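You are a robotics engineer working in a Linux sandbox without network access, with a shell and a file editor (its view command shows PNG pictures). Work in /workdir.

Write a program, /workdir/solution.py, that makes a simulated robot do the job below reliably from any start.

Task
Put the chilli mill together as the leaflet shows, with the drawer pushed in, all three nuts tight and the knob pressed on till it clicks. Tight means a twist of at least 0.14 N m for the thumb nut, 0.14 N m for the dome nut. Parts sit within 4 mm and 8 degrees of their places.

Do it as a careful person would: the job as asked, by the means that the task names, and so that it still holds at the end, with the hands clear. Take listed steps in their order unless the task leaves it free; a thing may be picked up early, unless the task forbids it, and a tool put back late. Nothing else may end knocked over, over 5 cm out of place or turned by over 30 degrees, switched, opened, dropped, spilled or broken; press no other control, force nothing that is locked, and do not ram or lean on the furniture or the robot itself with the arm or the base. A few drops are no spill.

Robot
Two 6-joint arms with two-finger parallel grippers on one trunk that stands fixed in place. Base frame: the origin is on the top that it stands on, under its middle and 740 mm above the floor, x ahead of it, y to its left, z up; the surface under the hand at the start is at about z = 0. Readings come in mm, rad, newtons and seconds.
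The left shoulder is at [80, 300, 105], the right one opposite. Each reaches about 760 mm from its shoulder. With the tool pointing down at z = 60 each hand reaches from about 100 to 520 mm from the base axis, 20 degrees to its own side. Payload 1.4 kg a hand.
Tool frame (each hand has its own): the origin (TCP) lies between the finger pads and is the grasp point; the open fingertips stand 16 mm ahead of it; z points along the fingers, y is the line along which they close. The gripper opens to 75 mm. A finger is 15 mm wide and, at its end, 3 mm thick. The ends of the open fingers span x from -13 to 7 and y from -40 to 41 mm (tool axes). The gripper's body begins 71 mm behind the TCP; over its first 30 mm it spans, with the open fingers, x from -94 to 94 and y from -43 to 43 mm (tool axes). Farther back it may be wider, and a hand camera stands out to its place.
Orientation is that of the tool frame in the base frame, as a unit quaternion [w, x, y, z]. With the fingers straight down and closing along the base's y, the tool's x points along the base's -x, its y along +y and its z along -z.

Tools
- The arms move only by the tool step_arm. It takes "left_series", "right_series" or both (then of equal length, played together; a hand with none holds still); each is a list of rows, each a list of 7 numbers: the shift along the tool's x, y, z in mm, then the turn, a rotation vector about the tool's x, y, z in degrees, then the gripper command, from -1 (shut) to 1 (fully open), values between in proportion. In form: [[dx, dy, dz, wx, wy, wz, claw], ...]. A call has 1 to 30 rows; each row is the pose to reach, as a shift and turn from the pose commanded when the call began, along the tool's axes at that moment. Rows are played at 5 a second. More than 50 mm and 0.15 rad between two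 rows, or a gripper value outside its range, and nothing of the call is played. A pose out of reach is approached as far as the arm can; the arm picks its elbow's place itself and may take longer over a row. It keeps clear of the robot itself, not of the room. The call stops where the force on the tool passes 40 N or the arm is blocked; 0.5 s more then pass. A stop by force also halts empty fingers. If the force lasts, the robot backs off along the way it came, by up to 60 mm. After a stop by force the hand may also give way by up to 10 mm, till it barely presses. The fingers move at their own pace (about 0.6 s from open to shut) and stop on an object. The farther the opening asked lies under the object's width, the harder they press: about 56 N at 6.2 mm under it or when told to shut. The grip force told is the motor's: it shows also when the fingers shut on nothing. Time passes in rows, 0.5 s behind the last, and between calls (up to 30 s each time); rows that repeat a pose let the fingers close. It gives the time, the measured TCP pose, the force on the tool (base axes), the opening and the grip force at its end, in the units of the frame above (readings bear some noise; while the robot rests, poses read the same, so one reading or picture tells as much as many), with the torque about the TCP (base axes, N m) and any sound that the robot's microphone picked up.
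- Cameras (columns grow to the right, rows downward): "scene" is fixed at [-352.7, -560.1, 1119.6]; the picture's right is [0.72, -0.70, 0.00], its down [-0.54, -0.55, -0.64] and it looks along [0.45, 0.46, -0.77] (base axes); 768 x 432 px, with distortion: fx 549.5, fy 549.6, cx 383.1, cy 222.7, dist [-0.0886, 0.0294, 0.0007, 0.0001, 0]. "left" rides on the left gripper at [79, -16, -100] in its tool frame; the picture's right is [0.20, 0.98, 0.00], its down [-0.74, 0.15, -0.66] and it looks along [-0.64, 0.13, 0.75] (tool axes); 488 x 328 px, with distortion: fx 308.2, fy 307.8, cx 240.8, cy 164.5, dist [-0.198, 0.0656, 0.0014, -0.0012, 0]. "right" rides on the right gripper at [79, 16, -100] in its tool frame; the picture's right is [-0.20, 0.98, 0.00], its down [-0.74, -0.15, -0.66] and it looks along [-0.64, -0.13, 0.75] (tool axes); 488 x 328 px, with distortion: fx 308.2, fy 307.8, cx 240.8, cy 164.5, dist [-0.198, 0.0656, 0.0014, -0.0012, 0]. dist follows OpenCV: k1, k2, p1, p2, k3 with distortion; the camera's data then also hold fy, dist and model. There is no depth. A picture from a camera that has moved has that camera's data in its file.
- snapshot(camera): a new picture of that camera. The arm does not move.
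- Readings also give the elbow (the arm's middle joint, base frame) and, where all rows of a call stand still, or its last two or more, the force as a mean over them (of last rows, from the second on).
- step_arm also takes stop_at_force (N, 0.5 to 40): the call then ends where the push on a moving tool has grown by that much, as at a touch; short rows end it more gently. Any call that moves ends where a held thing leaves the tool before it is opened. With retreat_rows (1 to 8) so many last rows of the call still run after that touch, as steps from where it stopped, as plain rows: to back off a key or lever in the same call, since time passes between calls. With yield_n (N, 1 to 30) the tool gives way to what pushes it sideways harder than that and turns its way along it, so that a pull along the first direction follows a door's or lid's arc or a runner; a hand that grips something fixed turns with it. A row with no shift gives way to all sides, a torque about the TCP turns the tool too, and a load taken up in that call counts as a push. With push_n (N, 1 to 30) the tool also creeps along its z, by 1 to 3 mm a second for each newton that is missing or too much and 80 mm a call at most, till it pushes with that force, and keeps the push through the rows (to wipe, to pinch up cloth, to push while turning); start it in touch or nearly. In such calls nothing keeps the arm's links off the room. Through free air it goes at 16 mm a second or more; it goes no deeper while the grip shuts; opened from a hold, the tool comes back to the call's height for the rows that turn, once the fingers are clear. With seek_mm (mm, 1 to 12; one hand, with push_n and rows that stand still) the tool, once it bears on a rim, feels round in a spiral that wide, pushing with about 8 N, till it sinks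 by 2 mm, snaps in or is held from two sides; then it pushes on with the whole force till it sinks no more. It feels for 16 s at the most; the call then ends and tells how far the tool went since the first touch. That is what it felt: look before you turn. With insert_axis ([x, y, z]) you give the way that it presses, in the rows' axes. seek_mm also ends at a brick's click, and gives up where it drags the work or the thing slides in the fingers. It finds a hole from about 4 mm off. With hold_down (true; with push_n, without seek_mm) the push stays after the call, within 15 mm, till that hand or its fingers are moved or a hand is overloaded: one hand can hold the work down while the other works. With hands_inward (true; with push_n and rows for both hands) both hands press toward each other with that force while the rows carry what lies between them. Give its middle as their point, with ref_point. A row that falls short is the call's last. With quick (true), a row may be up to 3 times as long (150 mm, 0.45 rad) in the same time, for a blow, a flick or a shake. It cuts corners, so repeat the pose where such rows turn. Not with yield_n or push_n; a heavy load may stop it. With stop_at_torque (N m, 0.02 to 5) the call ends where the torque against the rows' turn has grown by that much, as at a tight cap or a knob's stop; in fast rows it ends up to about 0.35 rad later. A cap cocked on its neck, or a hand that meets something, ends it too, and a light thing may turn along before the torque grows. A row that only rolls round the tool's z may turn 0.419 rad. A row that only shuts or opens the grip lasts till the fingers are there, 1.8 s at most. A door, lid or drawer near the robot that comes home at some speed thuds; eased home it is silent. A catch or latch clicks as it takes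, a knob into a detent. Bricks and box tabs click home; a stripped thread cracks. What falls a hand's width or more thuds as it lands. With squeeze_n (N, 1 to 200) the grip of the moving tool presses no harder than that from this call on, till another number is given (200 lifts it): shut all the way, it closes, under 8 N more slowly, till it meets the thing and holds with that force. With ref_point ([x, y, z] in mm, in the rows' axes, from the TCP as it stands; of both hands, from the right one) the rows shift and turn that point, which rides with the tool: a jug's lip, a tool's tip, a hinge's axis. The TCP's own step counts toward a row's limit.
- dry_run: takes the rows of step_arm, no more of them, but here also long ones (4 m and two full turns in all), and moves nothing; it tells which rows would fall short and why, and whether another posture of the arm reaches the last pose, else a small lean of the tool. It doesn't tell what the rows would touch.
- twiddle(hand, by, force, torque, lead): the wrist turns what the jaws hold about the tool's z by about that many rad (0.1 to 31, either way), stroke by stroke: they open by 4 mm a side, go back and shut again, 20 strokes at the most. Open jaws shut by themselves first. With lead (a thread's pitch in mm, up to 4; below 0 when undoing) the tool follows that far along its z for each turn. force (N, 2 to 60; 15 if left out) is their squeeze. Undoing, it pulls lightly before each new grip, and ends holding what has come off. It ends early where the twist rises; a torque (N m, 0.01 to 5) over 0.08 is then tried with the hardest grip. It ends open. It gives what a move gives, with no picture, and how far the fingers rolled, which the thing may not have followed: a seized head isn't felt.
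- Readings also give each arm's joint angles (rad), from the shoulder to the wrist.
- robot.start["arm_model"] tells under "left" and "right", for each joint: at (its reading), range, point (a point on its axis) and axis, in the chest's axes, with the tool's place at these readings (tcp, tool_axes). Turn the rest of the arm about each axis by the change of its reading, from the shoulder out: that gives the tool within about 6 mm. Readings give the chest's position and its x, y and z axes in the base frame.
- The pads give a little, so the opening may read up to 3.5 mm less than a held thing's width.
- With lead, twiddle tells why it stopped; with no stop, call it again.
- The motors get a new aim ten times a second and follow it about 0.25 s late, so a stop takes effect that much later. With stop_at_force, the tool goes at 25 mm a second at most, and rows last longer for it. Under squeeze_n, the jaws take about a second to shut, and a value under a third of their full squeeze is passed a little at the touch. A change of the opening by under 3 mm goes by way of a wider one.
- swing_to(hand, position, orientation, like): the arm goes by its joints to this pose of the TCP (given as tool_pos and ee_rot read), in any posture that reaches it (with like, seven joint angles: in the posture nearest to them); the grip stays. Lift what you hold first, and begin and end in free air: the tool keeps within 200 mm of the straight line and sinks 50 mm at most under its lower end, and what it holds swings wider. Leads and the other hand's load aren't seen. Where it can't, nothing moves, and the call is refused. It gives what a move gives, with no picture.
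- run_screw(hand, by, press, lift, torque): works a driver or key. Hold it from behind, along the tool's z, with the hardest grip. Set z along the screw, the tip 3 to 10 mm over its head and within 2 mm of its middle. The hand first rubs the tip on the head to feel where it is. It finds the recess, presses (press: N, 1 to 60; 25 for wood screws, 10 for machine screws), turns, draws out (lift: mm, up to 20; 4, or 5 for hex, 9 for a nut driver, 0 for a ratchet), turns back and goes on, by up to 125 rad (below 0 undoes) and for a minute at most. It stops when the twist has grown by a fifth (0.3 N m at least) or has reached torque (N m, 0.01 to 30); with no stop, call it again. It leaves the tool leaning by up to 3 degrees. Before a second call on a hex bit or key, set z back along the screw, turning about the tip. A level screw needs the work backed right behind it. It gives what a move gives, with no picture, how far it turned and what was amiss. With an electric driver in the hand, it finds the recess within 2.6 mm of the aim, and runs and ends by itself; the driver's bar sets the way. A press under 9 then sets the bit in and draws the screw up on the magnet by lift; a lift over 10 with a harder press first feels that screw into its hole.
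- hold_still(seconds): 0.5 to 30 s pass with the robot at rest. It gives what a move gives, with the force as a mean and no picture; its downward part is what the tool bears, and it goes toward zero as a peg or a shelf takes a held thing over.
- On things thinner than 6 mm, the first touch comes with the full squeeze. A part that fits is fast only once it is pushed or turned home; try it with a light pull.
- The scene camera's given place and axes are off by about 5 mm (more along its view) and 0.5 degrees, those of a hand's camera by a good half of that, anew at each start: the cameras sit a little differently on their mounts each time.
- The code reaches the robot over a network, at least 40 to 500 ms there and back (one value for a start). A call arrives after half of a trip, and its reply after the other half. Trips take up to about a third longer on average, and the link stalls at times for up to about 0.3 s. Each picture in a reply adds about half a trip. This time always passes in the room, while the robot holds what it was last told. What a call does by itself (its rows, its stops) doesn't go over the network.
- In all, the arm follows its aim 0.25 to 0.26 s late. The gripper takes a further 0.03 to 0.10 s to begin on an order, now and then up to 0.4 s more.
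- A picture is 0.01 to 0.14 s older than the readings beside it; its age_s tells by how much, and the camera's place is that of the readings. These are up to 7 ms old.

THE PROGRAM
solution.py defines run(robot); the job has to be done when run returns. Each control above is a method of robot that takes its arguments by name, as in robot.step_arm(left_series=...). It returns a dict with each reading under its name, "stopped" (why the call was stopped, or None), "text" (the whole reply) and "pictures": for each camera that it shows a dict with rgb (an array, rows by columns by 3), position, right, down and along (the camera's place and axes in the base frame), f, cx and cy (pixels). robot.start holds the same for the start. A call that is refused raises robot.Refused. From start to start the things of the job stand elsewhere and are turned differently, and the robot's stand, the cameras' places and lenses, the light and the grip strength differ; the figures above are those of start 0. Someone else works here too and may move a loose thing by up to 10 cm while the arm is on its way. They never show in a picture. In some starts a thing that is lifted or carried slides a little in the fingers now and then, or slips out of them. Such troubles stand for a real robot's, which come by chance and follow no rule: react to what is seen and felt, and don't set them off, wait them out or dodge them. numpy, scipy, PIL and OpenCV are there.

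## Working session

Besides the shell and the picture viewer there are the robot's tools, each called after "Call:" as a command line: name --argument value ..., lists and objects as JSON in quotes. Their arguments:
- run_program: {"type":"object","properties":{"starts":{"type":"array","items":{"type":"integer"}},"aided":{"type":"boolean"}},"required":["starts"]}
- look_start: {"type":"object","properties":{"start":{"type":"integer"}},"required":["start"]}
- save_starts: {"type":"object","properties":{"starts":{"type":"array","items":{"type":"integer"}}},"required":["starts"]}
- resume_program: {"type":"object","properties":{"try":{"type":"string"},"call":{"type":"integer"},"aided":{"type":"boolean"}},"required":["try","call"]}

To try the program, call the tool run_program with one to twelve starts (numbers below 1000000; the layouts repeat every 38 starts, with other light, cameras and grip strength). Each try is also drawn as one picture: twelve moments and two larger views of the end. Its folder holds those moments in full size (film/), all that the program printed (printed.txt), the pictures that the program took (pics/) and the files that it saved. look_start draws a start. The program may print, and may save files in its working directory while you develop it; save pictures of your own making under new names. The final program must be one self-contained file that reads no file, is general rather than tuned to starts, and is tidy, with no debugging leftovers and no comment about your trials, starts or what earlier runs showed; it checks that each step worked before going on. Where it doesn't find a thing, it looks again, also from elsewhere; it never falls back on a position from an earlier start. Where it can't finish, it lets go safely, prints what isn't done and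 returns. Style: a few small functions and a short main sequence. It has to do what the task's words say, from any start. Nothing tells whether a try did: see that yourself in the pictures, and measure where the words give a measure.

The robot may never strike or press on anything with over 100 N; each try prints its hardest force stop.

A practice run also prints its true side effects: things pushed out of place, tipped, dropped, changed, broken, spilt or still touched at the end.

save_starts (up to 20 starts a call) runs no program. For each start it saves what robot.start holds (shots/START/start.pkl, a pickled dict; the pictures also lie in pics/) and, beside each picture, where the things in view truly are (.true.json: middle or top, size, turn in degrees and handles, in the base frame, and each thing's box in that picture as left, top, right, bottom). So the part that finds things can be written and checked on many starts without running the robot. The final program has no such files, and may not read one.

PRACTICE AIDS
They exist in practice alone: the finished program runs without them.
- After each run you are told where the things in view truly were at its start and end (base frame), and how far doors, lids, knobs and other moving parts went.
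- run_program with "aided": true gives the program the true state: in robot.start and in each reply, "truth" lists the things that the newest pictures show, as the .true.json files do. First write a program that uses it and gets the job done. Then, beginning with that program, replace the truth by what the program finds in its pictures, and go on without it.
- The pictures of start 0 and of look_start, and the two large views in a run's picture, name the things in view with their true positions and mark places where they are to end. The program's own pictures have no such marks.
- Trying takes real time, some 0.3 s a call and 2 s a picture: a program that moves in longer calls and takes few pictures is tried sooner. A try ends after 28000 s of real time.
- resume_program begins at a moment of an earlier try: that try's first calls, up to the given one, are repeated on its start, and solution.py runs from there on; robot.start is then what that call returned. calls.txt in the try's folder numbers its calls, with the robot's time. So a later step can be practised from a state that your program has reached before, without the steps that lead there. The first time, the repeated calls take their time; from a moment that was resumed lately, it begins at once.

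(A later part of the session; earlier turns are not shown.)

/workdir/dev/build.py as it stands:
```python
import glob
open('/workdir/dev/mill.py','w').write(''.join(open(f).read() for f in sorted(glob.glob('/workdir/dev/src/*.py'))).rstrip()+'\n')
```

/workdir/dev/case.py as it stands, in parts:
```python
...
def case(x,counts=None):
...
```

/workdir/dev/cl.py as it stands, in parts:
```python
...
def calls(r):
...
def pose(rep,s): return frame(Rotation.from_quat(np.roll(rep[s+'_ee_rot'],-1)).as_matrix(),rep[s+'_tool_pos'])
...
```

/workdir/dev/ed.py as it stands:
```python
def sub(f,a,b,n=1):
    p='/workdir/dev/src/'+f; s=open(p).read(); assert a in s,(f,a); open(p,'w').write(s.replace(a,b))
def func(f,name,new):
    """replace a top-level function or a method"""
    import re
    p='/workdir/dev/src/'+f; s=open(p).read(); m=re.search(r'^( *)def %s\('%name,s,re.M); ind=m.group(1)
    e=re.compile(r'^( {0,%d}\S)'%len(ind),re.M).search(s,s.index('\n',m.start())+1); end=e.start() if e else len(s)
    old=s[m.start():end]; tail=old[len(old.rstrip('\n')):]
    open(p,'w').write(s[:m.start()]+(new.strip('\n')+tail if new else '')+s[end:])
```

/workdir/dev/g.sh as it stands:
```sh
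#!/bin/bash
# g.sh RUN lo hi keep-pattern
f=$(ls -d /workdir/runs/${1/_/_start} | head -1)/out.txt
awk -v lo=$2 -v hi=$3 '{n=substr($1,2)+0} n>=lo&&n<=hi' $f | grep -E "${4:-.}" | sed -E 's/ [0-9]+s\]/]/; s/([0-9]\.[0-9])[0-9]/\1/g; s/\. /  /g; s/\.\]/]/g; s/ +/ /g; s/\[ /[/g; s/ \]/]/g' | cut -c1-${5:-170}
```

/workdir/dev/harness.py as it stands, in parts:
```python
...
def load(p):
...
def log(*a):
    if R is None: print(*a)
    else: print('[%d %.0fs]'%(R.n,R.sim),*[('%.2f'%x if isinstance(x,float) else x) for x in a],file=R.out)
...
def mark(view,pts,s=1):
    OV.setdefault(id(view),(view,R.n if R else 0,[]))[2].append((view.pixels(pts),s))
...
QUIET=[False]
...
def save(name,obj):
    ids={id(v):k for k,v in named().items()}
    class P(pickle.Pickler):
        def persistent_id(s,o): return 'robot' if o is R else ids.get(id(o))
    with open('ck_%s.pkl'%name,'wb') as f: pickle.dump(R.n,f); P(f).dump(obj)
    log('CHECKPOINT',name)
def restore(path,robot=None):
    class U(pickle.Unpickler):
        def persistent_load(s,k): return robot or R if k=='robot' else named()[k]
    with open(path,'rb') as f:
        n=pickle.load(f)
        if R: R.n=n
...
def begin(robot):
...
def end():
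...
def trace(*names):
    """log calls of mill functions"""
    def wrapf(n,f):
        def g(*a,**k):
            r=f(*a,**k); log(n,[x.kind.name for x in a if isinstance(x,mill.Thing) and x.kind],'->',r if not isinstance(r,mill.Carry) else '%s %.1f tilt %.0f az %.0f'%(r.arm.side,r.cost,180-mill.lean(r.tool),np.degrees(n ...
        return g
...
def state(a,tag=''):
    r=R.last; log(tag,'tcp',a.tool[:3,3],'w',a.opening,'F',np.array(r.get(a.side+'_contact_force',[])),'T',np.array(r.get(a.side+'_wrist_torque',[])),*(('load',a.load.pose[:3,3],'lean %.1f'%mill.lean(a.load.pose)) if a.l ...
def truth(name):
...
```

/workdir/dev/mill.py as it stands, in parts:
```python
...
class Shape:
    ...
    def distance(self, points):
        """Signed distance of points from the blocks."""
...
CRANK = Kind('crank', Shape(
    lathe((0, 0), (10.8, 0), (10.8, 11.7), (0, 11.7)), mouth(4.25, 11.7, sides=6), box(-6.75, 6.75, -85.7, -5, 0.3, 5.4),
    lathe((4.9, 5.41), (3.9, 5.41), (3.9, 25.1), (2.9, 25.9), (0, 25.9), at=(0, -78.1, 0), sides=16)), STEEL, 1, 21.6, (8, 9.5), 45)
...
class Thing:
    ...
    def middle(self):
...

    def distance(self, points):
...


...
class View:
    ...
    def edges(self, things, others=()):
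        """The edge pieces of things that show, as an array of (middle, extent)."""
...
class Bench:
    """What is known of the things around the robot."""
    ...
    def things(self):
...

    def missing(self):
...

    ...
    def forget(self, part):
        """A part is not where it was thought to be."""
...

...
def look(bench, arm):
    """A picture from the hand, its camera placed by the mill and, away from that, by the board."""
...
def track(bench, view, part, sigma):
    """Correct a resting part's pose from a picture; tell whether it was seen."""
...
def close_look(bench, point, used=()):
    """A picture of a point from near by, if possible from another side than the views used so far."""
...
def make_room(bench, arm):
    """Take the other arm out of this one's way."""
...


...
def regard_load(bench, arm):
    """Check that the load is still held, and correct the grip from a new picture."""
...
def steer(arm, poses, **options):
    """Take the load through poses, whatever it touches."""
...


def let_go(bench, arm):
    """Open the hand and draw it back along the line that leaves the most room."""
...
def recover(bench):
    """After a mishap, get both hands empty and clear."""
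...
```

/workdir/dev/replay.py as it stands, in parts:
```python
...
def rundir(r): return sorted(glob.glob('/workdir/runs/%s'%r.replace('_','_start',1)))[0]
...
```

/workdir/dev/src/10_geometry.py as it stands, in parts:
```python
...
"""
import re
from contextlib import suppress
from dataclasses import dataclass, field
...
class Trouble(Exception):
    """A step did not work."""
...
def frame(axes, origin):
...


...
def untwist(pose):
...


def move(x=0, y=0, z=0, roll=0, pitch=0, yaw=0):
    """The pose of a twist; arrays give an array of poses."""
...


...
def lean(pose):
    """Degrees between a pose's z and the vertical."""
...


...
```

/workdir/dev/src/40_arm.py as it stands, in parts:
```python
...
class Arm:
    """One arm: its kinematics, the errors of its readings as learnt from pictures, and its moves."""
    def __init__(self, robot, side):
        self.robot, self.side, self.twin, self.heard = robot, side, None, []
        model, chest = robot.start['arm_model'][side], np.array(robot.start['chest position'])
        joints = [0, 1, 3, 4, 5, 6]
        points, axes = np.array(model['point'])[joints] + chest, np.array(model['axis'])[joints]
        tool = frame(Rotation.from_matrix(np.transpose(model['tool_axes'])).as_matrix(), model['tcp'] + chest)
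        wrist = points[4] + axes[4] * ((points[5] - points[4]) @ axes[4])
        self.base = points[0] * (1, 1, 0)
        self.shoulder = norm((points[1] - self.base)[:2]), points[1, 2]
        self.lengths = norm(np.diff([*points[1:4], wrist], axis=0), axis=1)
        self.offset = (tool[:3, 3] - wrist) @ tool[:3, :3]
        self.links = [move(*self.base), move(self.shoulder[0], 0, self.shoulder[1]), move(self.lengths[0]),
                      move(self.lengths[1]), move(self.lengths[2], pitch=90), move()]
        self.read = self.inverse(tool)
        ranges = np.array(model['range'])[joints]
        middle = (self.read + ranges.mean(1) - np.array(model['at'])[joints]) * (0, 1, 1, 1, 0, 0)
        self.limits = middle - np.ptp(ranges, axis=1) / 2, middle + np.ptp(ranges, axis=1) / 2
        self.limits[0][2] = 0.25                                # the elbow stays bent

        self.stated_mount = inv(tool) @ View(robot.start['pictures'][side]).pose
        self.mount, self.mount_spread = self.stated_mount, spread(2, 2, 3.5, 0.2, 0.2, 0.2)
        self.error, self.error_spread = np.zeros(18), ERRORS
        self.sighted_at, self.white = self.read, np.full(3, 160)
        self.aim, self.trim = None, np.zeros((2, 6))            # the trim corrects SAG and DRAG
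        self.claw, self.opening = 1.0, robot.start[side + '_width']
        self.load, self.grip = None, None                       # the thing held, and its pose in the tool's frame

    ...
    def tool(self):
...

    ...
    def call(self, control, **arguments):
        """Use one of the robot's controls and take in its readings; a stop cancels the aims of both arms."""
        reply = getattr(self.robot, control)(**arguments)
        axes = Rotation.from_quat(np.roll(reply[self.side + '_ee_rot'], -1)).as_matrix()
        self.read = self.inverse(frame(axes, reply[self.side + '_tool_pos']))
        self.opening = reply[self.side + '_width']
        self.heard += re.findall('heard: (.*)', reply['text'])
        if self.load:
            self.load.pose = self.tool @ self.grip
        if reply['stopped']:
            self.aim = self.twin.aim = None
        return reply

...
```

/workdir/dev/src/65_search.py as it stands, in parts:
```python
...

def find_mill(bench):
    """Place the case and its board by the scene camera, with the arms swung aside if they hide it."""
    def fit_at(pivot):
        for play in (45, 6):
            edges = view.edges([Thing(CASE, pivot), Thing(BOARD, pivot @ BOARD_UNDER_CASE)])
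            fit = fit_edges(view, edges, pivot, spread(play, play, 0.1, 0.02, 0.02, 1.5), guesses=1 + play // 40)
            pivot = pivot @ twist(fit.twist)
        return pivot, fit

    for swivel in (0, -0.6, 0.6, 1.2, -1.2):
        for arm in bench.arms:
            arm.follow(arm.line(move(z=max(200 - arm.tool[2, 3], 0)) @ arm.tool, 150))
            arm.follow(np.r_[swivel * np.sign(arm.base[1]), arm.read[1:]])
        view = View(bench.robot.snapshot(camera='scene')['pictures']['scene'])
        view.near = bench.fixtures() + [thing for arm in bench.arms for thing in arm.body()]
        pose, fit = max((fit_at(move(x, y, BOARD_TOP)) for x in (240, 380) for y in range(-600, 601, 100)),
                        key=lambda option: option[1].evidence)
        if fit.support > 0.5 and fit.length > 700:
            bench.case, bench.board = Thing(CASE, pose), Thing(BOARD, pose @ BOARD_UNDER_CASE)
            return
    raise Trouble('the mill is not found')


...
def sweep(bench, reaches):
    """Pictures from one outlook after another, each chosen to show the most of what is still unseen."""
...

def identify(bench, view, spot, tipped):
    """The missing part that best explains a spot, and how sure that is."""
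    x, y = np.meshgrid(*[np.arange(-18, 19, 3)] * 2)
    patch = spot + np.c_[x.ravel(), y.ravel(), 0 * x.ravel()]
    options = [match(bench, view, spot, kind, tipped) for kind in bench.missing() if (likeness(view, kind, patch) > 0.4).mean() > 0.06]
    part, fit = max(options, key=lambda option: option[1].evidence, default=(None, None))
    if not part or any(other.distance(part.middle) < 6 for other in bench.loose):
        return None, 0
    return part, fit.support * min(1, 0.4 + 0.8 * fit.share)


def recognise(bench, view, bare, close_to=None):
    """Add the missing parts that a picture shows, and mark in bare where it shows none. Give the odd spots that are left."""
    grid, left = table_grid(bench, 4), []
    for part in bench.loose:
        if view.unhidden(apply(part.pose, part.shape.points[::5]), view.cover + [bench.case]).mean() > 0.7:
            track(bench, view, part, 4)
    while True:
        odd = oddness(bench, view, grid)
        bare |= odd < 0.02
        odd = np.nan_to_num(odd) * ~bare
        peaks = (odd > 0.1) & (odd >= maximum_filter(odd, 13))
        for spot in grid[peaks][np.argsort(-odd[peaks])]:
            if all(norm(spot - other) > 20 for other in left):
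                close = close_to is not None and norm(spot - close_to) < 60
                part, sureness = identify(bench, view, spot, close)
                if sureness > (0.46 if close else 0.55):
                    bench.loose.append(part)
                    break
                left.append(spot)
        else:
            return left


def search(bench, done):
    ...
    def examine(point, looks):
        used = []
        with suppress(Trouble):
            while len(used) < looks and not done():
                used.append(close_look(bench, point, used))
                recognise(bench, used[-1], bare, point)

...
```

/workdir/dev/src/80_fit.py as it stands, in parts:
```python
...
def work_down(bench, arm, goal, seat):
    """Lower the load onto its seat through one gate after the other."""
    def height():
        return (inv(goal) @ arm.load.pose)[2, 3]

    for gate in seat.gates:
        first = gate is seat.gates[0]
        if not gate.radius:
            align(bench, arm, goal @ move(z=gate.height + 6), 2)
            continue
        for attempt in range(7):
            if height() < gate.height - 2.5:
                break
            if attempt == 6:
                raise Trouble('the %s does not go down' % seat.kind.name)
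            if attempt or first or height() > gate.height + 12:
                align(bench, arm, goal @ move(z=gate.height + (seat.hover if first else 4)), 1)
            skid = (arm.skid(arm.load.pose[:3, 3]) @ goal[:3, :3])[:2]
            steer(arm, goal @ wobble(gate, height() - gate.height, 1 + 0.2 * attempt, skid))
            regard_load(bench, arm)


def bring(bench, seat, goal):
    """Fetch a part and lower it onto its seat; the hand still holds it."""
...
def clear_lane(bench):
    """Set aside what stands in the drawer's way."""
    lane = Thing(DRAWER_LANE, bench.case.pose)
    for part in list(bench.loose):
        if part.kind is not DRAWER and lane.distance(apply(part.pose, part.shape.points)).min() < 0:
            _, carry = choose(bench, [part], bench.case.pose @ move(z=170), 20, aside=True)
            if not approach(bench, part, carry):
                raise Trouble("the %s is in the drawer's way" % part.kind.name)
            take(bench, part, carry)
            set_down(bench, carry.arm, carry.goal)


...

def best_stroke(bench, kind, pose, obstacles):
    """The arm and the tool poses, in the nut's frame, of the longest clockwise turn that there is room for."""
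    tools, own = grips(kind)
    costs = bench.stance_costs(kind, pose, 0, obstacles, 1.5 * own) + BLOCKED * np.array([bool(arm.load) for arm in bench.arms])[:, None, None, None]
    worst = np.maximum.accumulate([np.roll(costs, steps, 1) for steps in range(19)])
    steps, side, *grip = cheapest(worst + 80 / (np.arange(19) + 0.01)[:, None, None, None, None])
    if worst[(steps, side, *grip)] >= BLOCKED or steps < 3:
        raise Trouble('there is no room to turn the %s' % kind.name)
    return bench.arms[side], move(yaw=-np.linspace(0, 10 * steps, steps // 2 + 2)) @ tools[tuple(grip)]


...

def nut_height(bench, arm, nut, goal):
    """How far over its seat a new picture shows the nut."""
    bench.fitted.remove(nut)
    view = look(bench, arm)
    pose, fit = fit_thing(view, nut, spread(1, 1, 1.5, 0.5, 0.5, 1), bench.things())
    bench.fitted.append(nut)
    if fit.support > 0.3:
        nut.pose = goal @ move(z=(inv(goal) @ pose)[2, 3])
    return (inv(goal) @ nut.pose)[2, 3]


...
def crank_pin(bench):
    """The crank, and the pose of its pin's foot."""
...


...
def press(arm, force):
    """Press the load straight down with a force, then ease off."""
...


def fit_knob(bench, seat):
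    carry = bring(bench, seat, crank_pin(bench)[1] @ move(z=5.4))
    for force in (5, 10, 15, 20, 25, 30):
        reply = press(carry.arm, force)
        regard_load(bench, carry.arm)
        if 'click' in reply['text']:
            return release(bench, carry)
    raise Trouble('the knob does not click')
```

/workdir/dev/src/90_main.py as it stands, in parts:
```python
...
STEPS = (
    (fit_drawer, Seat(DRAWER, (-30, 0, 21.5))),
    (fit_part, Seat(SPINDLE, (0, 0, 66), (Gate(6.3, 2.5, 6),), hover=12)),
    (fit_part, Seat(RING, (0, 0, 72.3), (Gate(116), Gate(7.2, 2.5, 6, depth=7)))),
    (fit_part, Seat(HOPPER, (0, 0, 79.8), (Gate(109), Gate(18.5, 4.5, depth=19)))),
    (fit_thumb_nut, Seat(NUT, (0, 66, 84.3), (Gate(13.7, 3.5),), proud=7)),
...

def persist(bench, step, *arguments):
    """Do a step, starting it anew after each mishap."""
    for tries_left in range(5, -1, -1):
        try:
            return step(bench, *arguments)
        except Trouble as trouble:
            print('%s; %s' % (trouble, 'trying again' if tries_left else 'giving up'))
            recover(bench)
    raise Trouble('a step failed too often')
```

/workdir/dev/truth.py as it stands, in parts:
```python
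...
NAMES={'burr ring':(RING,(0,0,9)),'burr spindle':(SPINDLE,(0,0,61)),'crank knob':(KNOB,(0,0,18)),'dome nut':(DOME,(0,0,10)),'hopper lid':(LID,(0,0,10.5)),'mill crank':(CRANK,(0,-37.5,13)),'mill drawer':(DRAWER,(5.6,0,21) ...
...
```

View /tmp/a.png

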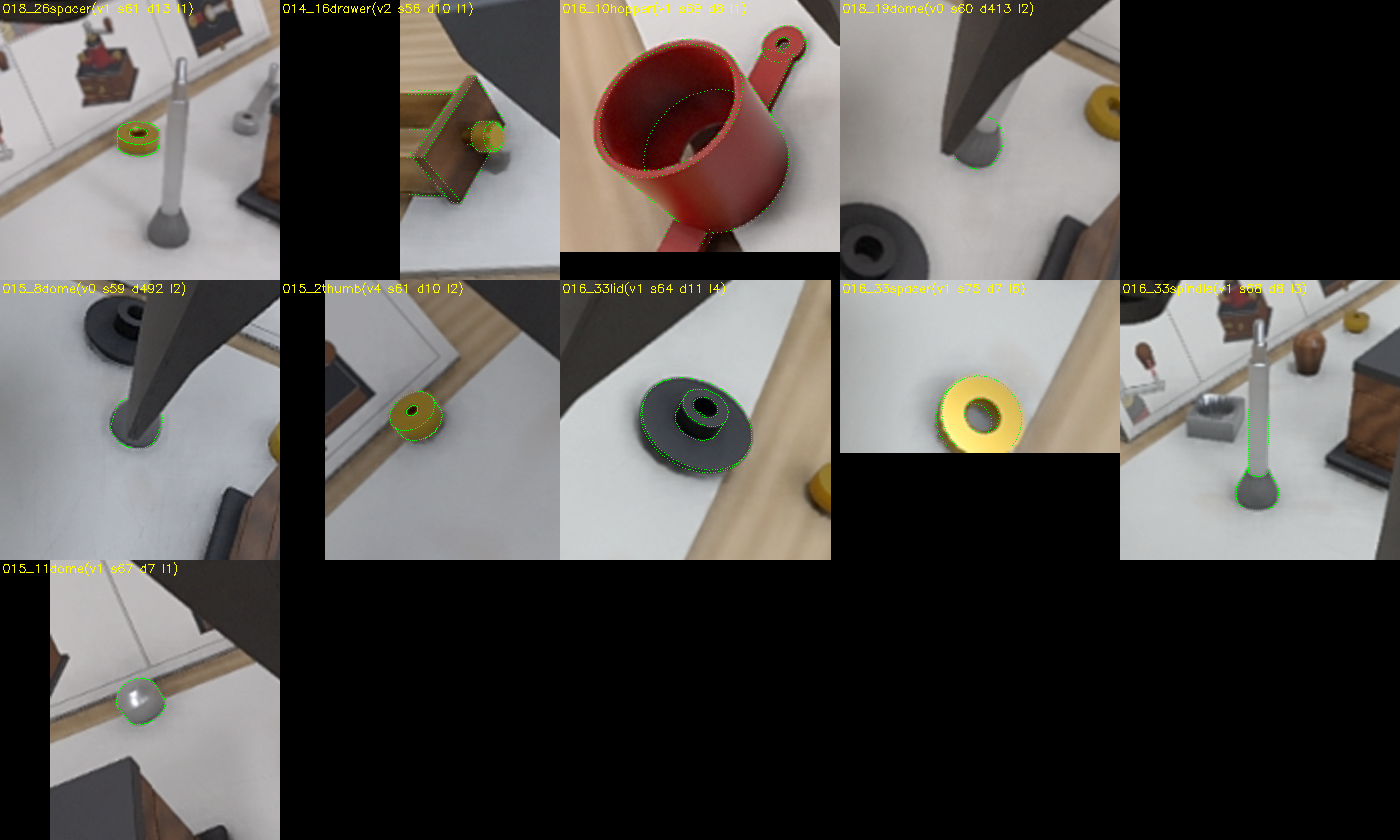

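```bash
cd /workdir/dev; export OPENBLAS_NUM_THREADS=1; python - <<'E'
import sys; sys.path.insert(0,'/workdir/dev')
from cl import *
for r in ('018_26','018_19'):
    for n,(name,k,rep,_) in enumerate(calls(rundir(r))):
        if 'heard' in rep.get('text',''): print(r,n,name,[l for l in rep['text'].split('\n') if 'heard' in l],[x for x in rep if 'heard' in x or 'sound' in x])
E
./g.sh 018_26 650 700 'load|press|text|TROUBLE' 170; ./g.sh 018_19 495 530 'load|press|text|TROUBLE' 170; python cl.py 018_26:660:672
```

```text
018_26 683 step_arm ['heard: pop'] ['heard']
018_19 518 step_arm ['heard: snap'] ['heard']
018_19 530 step_arm ['heard: pop'] ['heard']
[650] load knob [-136.6 -7.7 33.4 -0.2 0.7 34.5] spindle[316 -90 137] y-103 t1
[652] load knob [-3.4 -78.7 213.2 -0.1 1.2 -88.3] spindle[316 -90 137] y-103 t1 knob[309 -168 242] y-171 t1
[658] load knob [-11.5 -76.5 196.8 0.0 0.6 -86.3] spindle[316 -90 137] y-103 t1 knob[304 -168 225] y-169 t0
[664] load knob [-9.3 -74.8 197.2 0.6 0.8 -86.3] spindle[316 -90 137] y-103 t1 knob[306 -166 226] y-169 t0
[667] load knob [-8.6 -77.0 197.0 0.2 0.4 -86.2] spindle[316 -90 137] y-103 t1 knob[307 -168 225] y-169 t0
[670] load knob [-10.0 -77.9 178.0 -0.4 0.8 -86.3] spindle[316 -90 137] y-103 t1 knob[306 -169 206] y-168 t1
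[671] press 5 [-1.0, -0.3, -3.3]
[672] load knob [-17.6 -77.2 172.9 -3.1 3.2 -86.0] spindle[316 -91 137] y-107 t1 knob[301 -168 200] y-168 t3
[673] press 10 [0.1, -0.2, 2.2]
[674] load knob [-18.6 -77.4 169.9 -3.4 3.0 -85.7] spindle[316 -91 137] y-108 t2 knob[300 -169 197] y-168 t3
[675] press 15 [0.9, -0.5, 2.4]
[676] load knob [-20.3 -78.0 169.0 -2.3 2.7 -86.7] spindle[315 -92 138] y-108 t3 knob[297 -170 196] y-167 t2
[677] press 20 [0.3, 0.3, 2.6]
[678] load knob [-20.6 -78.7 168.6 -1.3 2.2 -87.2] spindle[314 -92 138] y-108 t3 knob[296 -171 196] y-167 t3
[679] press 25 [-0.9, 0.7, 1.5]
[680] load knob [-20.8 -78.5 168.8 -0.5 1.9 -87.1] spindle[314 -92 138] y-108 t3 knob[296 -171 196] y-167 t3
[681] press 30 [0.0, 1.3, -1.2]
[682] load knob [-21.1 -78.6 169.2 1.3 0.7 -86.8] spindle[314 -92 138] y-108 t3 knob[295 -171 195] y-167 t4
[682] TROUBLE the knob does not click
[683] text: heard: pop
[685] load knob [-16.8 -179.1 17.9 2.0 0.2 1.2] spindle[315 -91 137] y-110 t1
[691] load knob [-15.3 -178.8 5.3 0.8 1.2 0.7] spindle[315 -91 137] y-110 t1
[496] load knob [-8.4 -78.8 218.8 -0.7 1.0 109.4] knob[306 -72 246] y9 t1
[502] load knob [-3.5 -79.8 196.6 -0.4 0.0 108.6] knob[312 -72 224] y8 t3
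[508] load knob [-3.8 -79.0 196.4 0.1 -0.1 108.6] knob[312 -71 224] y7 t3
[514] load knob [-1.4 -77.9 196.5 0.1 -0.0 108.8] knob[314 -71 224] y7 t3
[517] load knob [-0.1 -80.6 183.0 -1.1 0.5 108.6] knob[316 -73 210] y7 t2
[518] text: heard: snap
[518] press 5 [0.3, 0.8, -2.2]
[519] load knob [-3.1 -75.6 171.2 1.5 0.3 109.0] knob[314 -70 198] y7 t3
[520] press 10 [-1.0, 1.6, 0.3]
[521] load knob [-1.5 -76.9 168.6 1.3 0.5 109.0] knob[314 -72 196] y6 t3
[522] press 15 [-0.6, 1.8, 2.6]
[523] load knob [-1.1 -76.1 167.8 1.9 0.2 109.1] knob[315 -74 195] y6 t3
[524] press 20 [-2.8, 3.8, -4.3]
[525] load knob [-1.8 -75.3 168.6 2.4 0.6 109.6] knob[315 -73 196] y6 t3
[526] press 25 [-0.7, 2.7, -0.8]
[527] load knob [-1.2 -75.0 168.4 3.0 0.5 109.9] knob[316 -74 195] y6 t4
[528] press 30 [-1.5, 3.6, -0.4]
[529] load knob [-0.9 -74.9 168.8 3.0 0.7 110.1] knob[316 -74 195] y6 t4
[529] TROUBLE the knob does not click
[530] text: heard: pop
018_26
660 r 2 at [ 300.  -173.5  236.9] off [-12.8  -3.5 -13.7] [-10   5  27  47 -33  27] F [ 0.1 -0.6 -2.1] w 27.6 slack 0.22 
661 r 2 at [ 305.2 -173.4  234.5] off [-17.9   0.6  -6.8] [  6 -17  24  46 -42  26] F [-2.1  0.  -2.2] w 27.6 slack 0.22 
662 r 2 at [ 305.9 -172.   239.3] off [-10.3  -0.9 -12.9] [ -9  16  14  45 -40  16] F [ 0.1 -0.5 -1.3] w 27.6 slack 0.22 
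663 r 2 at [ 304.3 -170.9  237.8] off [-5.7 -0.7 -0.3] [  4  15 -23  44  -8   0] F [1.1 2.  1.3] w 27.6 slack 0.22 
665 r 2 at [ 304.4 -172.2  236.5] off [-11.3   3.4   5.2] [  1 -11 -20  43 -46  23] F [-0.4  1.3  1.2] w 27.6 slack 0.22 
666 r 2 at [ 305.5 -173.6  237.7] off [-9.3  3.5 -3.7] [  0  -9  14  15 -48  -3] F [-1.3 -1.1 -3.2] w 27.6 slack 0.22 
668 r 30 at [ 304.7 -173.3  219.1] off [-6.7 -1.3 -0.7] [ -2  20 -29  58 -14  20] F [2.  1.2 1.5] w 27.6 slack 0.28 
669 r 3 at [ 304.7 -173.6  218.1] off [-6.6 -1.1 -0.2] [ -9  21 -31  57 -27   8] F [2.7 0.3 1.8] w 27.6 slack 0.28 
671 r 8 at [ 300.  -173.   212.8] off [-7.9  0.5 -5.7] [ -4  14  -2  37 -31   9] F [-1.  -0.3 -3.3] w 27.6 slack 0.26 
```

```bash
cd /workdir/dev; export OPENBLAS_NUM_THREADS=1; python - <<'E'
import sys; sys.path.insert(0,'/workdir/dev')
from cl import *
L=calls(rundir('018_19')); print(repr(L[518][2]['heard']), L[517][2].keys(), L[516][2].keys())
E
cat > /tmp/e.py <<'E'
import sys; sys.path.insert(0,'/workdir/dev')
from ed import *
sub('10_geometry.py','import re\n','')
sub('40_arm.py',"self.twin, self.heard = robot, side, None, []","self.twin = robot, side, None")
sub('40_arm.py',"        self.heard += re.findall('heard: (.*)', reply['text'])\n","")
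sub('40_arm.py',"""        reply = getattr(self.robot, control)(**arguments)
""","""        try:
            reply = getattr(self.robot, control)(**arguments)
        except self.robot.Refused as refusal:
            self.aim = None
            raise Trouble('a move is refused: %s' % refusal)
""")
sub('65_search.py','''    if not part or any(other.distance(part.middle) < 6 for other in bench.loose):''','''    if not part or any(other.distance(part.middle) < 4 and other.shape.radius >= part.shape.radius for other in bench.loose):''')
sub('65_search.py','''                    bench.loose.append(part)
''','''                    bench.loose = [other for other in bench.loose if part.distance(other.middle) > 2] + [part]
''')
sub('65_search.py','''                    bench.loose = [other for other in bench.loose if part.distance(other.middle) > 2] + [part]
                    break
                left.append(spot)
''','''                    bench.loose = [other for other in bench.loose if part.distance(other.middle) > 2] + [part]
                    break
''')
sub('65_search.py','''                close = close_to''','''                tried.append(spot)
                close = close_to''')
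sub('65_search.py','''for other in left):''','''for other in tried):''')
sub('65_search.py','''grid, left = table''','''grid, tried = table''')
sub('65_search.py','''            return left
''','''            return list(grid[peaks])
''')
func('80_fit.py','release','''
def seated(bench, view, part, seat):
    """Tell whether a picture shows a part at a pose."""
    part.pose = seat
    if track(bench, view, part, 2):
        off = untwist(inv(seat) @ part.pose)
        return norm(off[:3]) < 3.5 and norm(off[3:5]) < 6


def release(bench, carry, proud=0):
    """Let go of a part on its seat, and check that it stays there."""
    part, seat = carry.arm.load, carry.goal @ move(z=proud)
    let_go(bench, carry.arm)
    view = look(bench, carry.arm)
    if not seated(bench, view, part, seat) and not seated(bench, close_look(bench, part.middle, [view]), part, seat):
        if part.pose is seat:
            bench.forget(part)
        raise Trouble('the %s is not on its seat' % part.kind.name)
    bench.loose.remove(part)
    bench.fitted.append(part)
    if part.kind is not CRANK:
        part.pose = seat
    return part
''')
func('80_fit.py','fit_knob','''
def turn_crank(bench, arm):
    """Turn the crank by the knob in the hand till it points as in the leaflet."""
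    crank, axis = crank_pin(bench)[0], bench.case.pose
    for _ in range(4):
        x, y = (inv(axis) @ arm.load.pose)[:2, 3]
        angle = np.degrees(np.arctan2(x, -y))
        crank.pose = axis @ move(z=(crank.pose - axis)[2, 3], yaw=angle)
        if abs(angle) < 3:
            return
        arc = axis @ move(yaw=-np.linspace(0, angle, int(abs(angle) / 1.5) + 3)) @ inv(axis) @ arm.load.pose
        steer(arm, frame(np.broadcast_to(arm.load.pose[:3, :3], (len(arc), 3, 3)), arc[:, :3, 3]))
        regard_load(bench, arm)
    raise Trouble('the crank does not turn')


def fit_knob(bench, seat):
    """Press the knob on till it is heard to snap, or is seen to be home after a firm press."""
    carry = bring(bench, seat, crank_pin(bench)[1] @ move(z=5.4))
    arm = carry.arm
    for force in (6, 12, 18, 24, 30):
        snapped = press(arm, force).get('heard') in ('snap', 'click')
        regard_load(bench, arm)
        if (arm.load.pose - carry.goal)[2, 3] < (3 if snapped else 1.5 if force > 12 else -np.inf):
            turn_crank(bench, arm)
            carry.goal = frame(carry.goal[:3, :3], (crank_pin(bench)[1] @ move(z=5.4))[:3, 3])
            return release(bench, carry)
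    raise Trouble('the knob does not click')
''')
func('90_main.py','persist','''
def persist(bench, step, *arguments):
    """Do a step, starting it anew after each mishap; tell whether it worked."""
    for _ in range(8):
        try:
            step(bench, *arguments)
            return True
        except Trouble as trouble:
            print(trouble)
            with suppress(Trouble):
                recover(bench)
    return False


def run(robot):
    bench, left = Bench(robot), list(STEPS)
    if persist(bench, survey):
        while left and persist(bench, *left[0]):
            left.pop(0)
        for arm in bench.arms:
            persist(bench, make_room, arm)
    print('not done: ' + ', '.join(seat.kind.name for _, seat in left) if left else 'the mill is put together')
''')
E
python /tmp/e.py; python build.py
cat > exp.py <<'E'
import harness as H; from harness import log,state
import traceback,time
H.trace('plan','approach')
from truth import *
TRUE={}
def tru(*names):
    return ' '.join('%s%s y%d t%d'%(t['name'].split()[-1],np.array(t['centre']),t['yaw'],t['tilt']) for t in H.R.last.get('truth',[]) if (not names or any(n in t['name'] for n in names)) and t['name'] in NAMES and (t['centre'][2]>65 or names and names[0] in t['name']))
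def spy(name,after=None,before=None,quiet=False):
    f=getattr(mill,name)
    def g(*a,**k):
        if before: before(*a)
        q=H.QUIET[0]; H.QUIET[0]=q or quiet
        try: r=f(*a,**k)
        finally: H.QUIET[0]=q
        if after: after(r,*a)
        return r
    g.__name__=name; setattr(mill,name,g); mill.STEPS=tuple((g if s is f else s,seat) for s,seat in mill.STEPS)
def desc(p): return '%s %s lean %.0f'%(p.kind.name,p.middle.round(),lean(p.pose))
def recog(r,b,v,bare,*a):
    for p in b.loose: H.mark(v,v.edges([p],b.things())[:,0])
    for s in r: H.mark(v,s+np.random.randn(200,3)*2,0)
    log('recognise',len(r),'left; missing',[k.name for k in b.missing()])
spy('find_mill',lambda r,b: log('MILL',untwist(b.case.pose)),quiet=True)
spy('recognise',recog,quiet=True)
spy('identify',lambda r,b,v,s,t: log('   identify',s.round(),t,'->',desc(r[0]),'%.2f'%r[1]) if r[1]>.4 else 0,quiet=True)
spy('close_look',before=lambda b,p,*a: log('close_look',p.round()))
spy('search',lambda r,b,d: log('SEARCHED',[desc(p) for p in b.loose],'missing',[k.name for k in b.missing()]))
spy('nut_height',lambda r,b,a,n,g: log('HEIGHT %.1f'%r,tru('nut','crank')))
spy('stroke',lambda r,a,t,w: log('   stroke T',np.array(r[a.side+'_wrist_torque']),'w',a.opening))
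spy('best_stroke',lambda r,*a: log('best_stroke',r[0].side,len(r[1]),'tilt %.0f'%(180-lean(r[1][0]))))
spy('regard_load',lambda r,b,a: log('  load',a.load.kind.name,untwist(inv(b.case.pose)@a.load.pose),tru(a.load.kind.name.split()[-1],'spindle')))
spy('press',lambda r,a,F: log('press',F,r[a.side+'_contact_force']))
spy('release',lambda r,b,*a: log('RELEASED',r.kind.name,tru()))
spy('let_go',lambda r,b,a: log('let go',a.tool[:3,3]))
def attempt(b,name,f,*a,tries=5):
    log('STEP',name); H.save(name.split()[0],b)
    for k in range(tries):
        try: f(b,*a); log('DONE',name); return True
        except Trouble as e:
            log('TROUBLE',e); print(name,':',e)
            try: mill.recover(b)
            except Trouble as e: log('TROUBLE in recover',e); print('recover:',e)
def steps(b,which,tries=5,limit=1e9):
    for i in which:
        f,seat=mill.STEPS[i]
        if H.R.sim>limit or not attempt(b,'%d %s'%(i,seat.kind.name),f,seat,tries=tries): return
    H.save('end',b)
    for a in b.arms: mill.make_room(b,a)
    return True
def main(robot,which,tries=5,ck=None,limit=1e9):
    R=H.begin(robot)
    try:
        b=H.restore(ck) if ck else Bench(R)
        if ck or attempt(b,'S',mill.survey,tries=2): print('ALL DONE' if steps(b,which,tries,limit) else 'FAILED')
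    except Exception: log(traceback.format_exc()); print(traceback.format_exc()[-600:])
    finally: H.end()
E
cat > ../solution.py <<'E'
import os; os.environ['OPENBLAS_NUM_THREADS']='1'
import sys; sys.path.insert(0,'/workdir/dev')
from exp import *
def run(robot): main(robot,[0],tries=3)
E
python - <<'E'
import sys; sys.path.insert(0,'/workdir/dev')
from exp import *
import pickle
class F:
    def __init__(s,st): s.start=st
    def snapshot(s,camera): return s.start
for s in (27,3):
    st=pickle.load(open(f'/workdir/shots/{s}/start.pkl','rb')); b=Bench(F(st)); Arm.follow=lambda *a,**k:0
    try: mill.find_mill(b)
    except Trouble as e: print(e); continue
    Arm.set_opening=lambda *a:0; mill.look=lambda b,a: (a.error.__setitem__(0,1e-9),a.side)[1]; mill.make_room=lambda *a:0
    t=time.time(); print(list(mill.sweep(b,(210,290,380))),time.time()-t)
E
```

```text
'snap' dict_keys(['stopped', 'text', 'taken', 'truth']) dict_keys(['stopped', 'text', 'time', 'left_tool_pos', 'left_ee_rot', 'left_contact_force', 'left_mean force', 'left_wrist_torque', 'left_width', 'left_gripper_force', 'left_joint angles', 'left_elbow', 'right_tool_pos', 'right_ee_rot', 'right_contact_force', 'right_mean force', 'right_wrist_torque', 'right_width', 'right_gripper_force', 'right_joint angles', 'right_elbow', "left joints allow a turn about the tool's z of", 'chest position', 'chest axes', 'truth'])
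the mill is not found
MILL [306.6   12.79   9.96   0.     0.01   0.95]
['left', 'right', 'right', 'left', 'right', 'right', 'left', 'right', 'right', 'right', 'left', 'left'] 4.306990623474121
```

```bash
cd /workdir/dev; sed -i 's/for swivel in (0, -0.6, 0.6, 1.2, -1.2):/for swivel in (0, 0.7, -0.5, 1.3):/' src/65_search.py; python build.py
```

```text
(no output)
```

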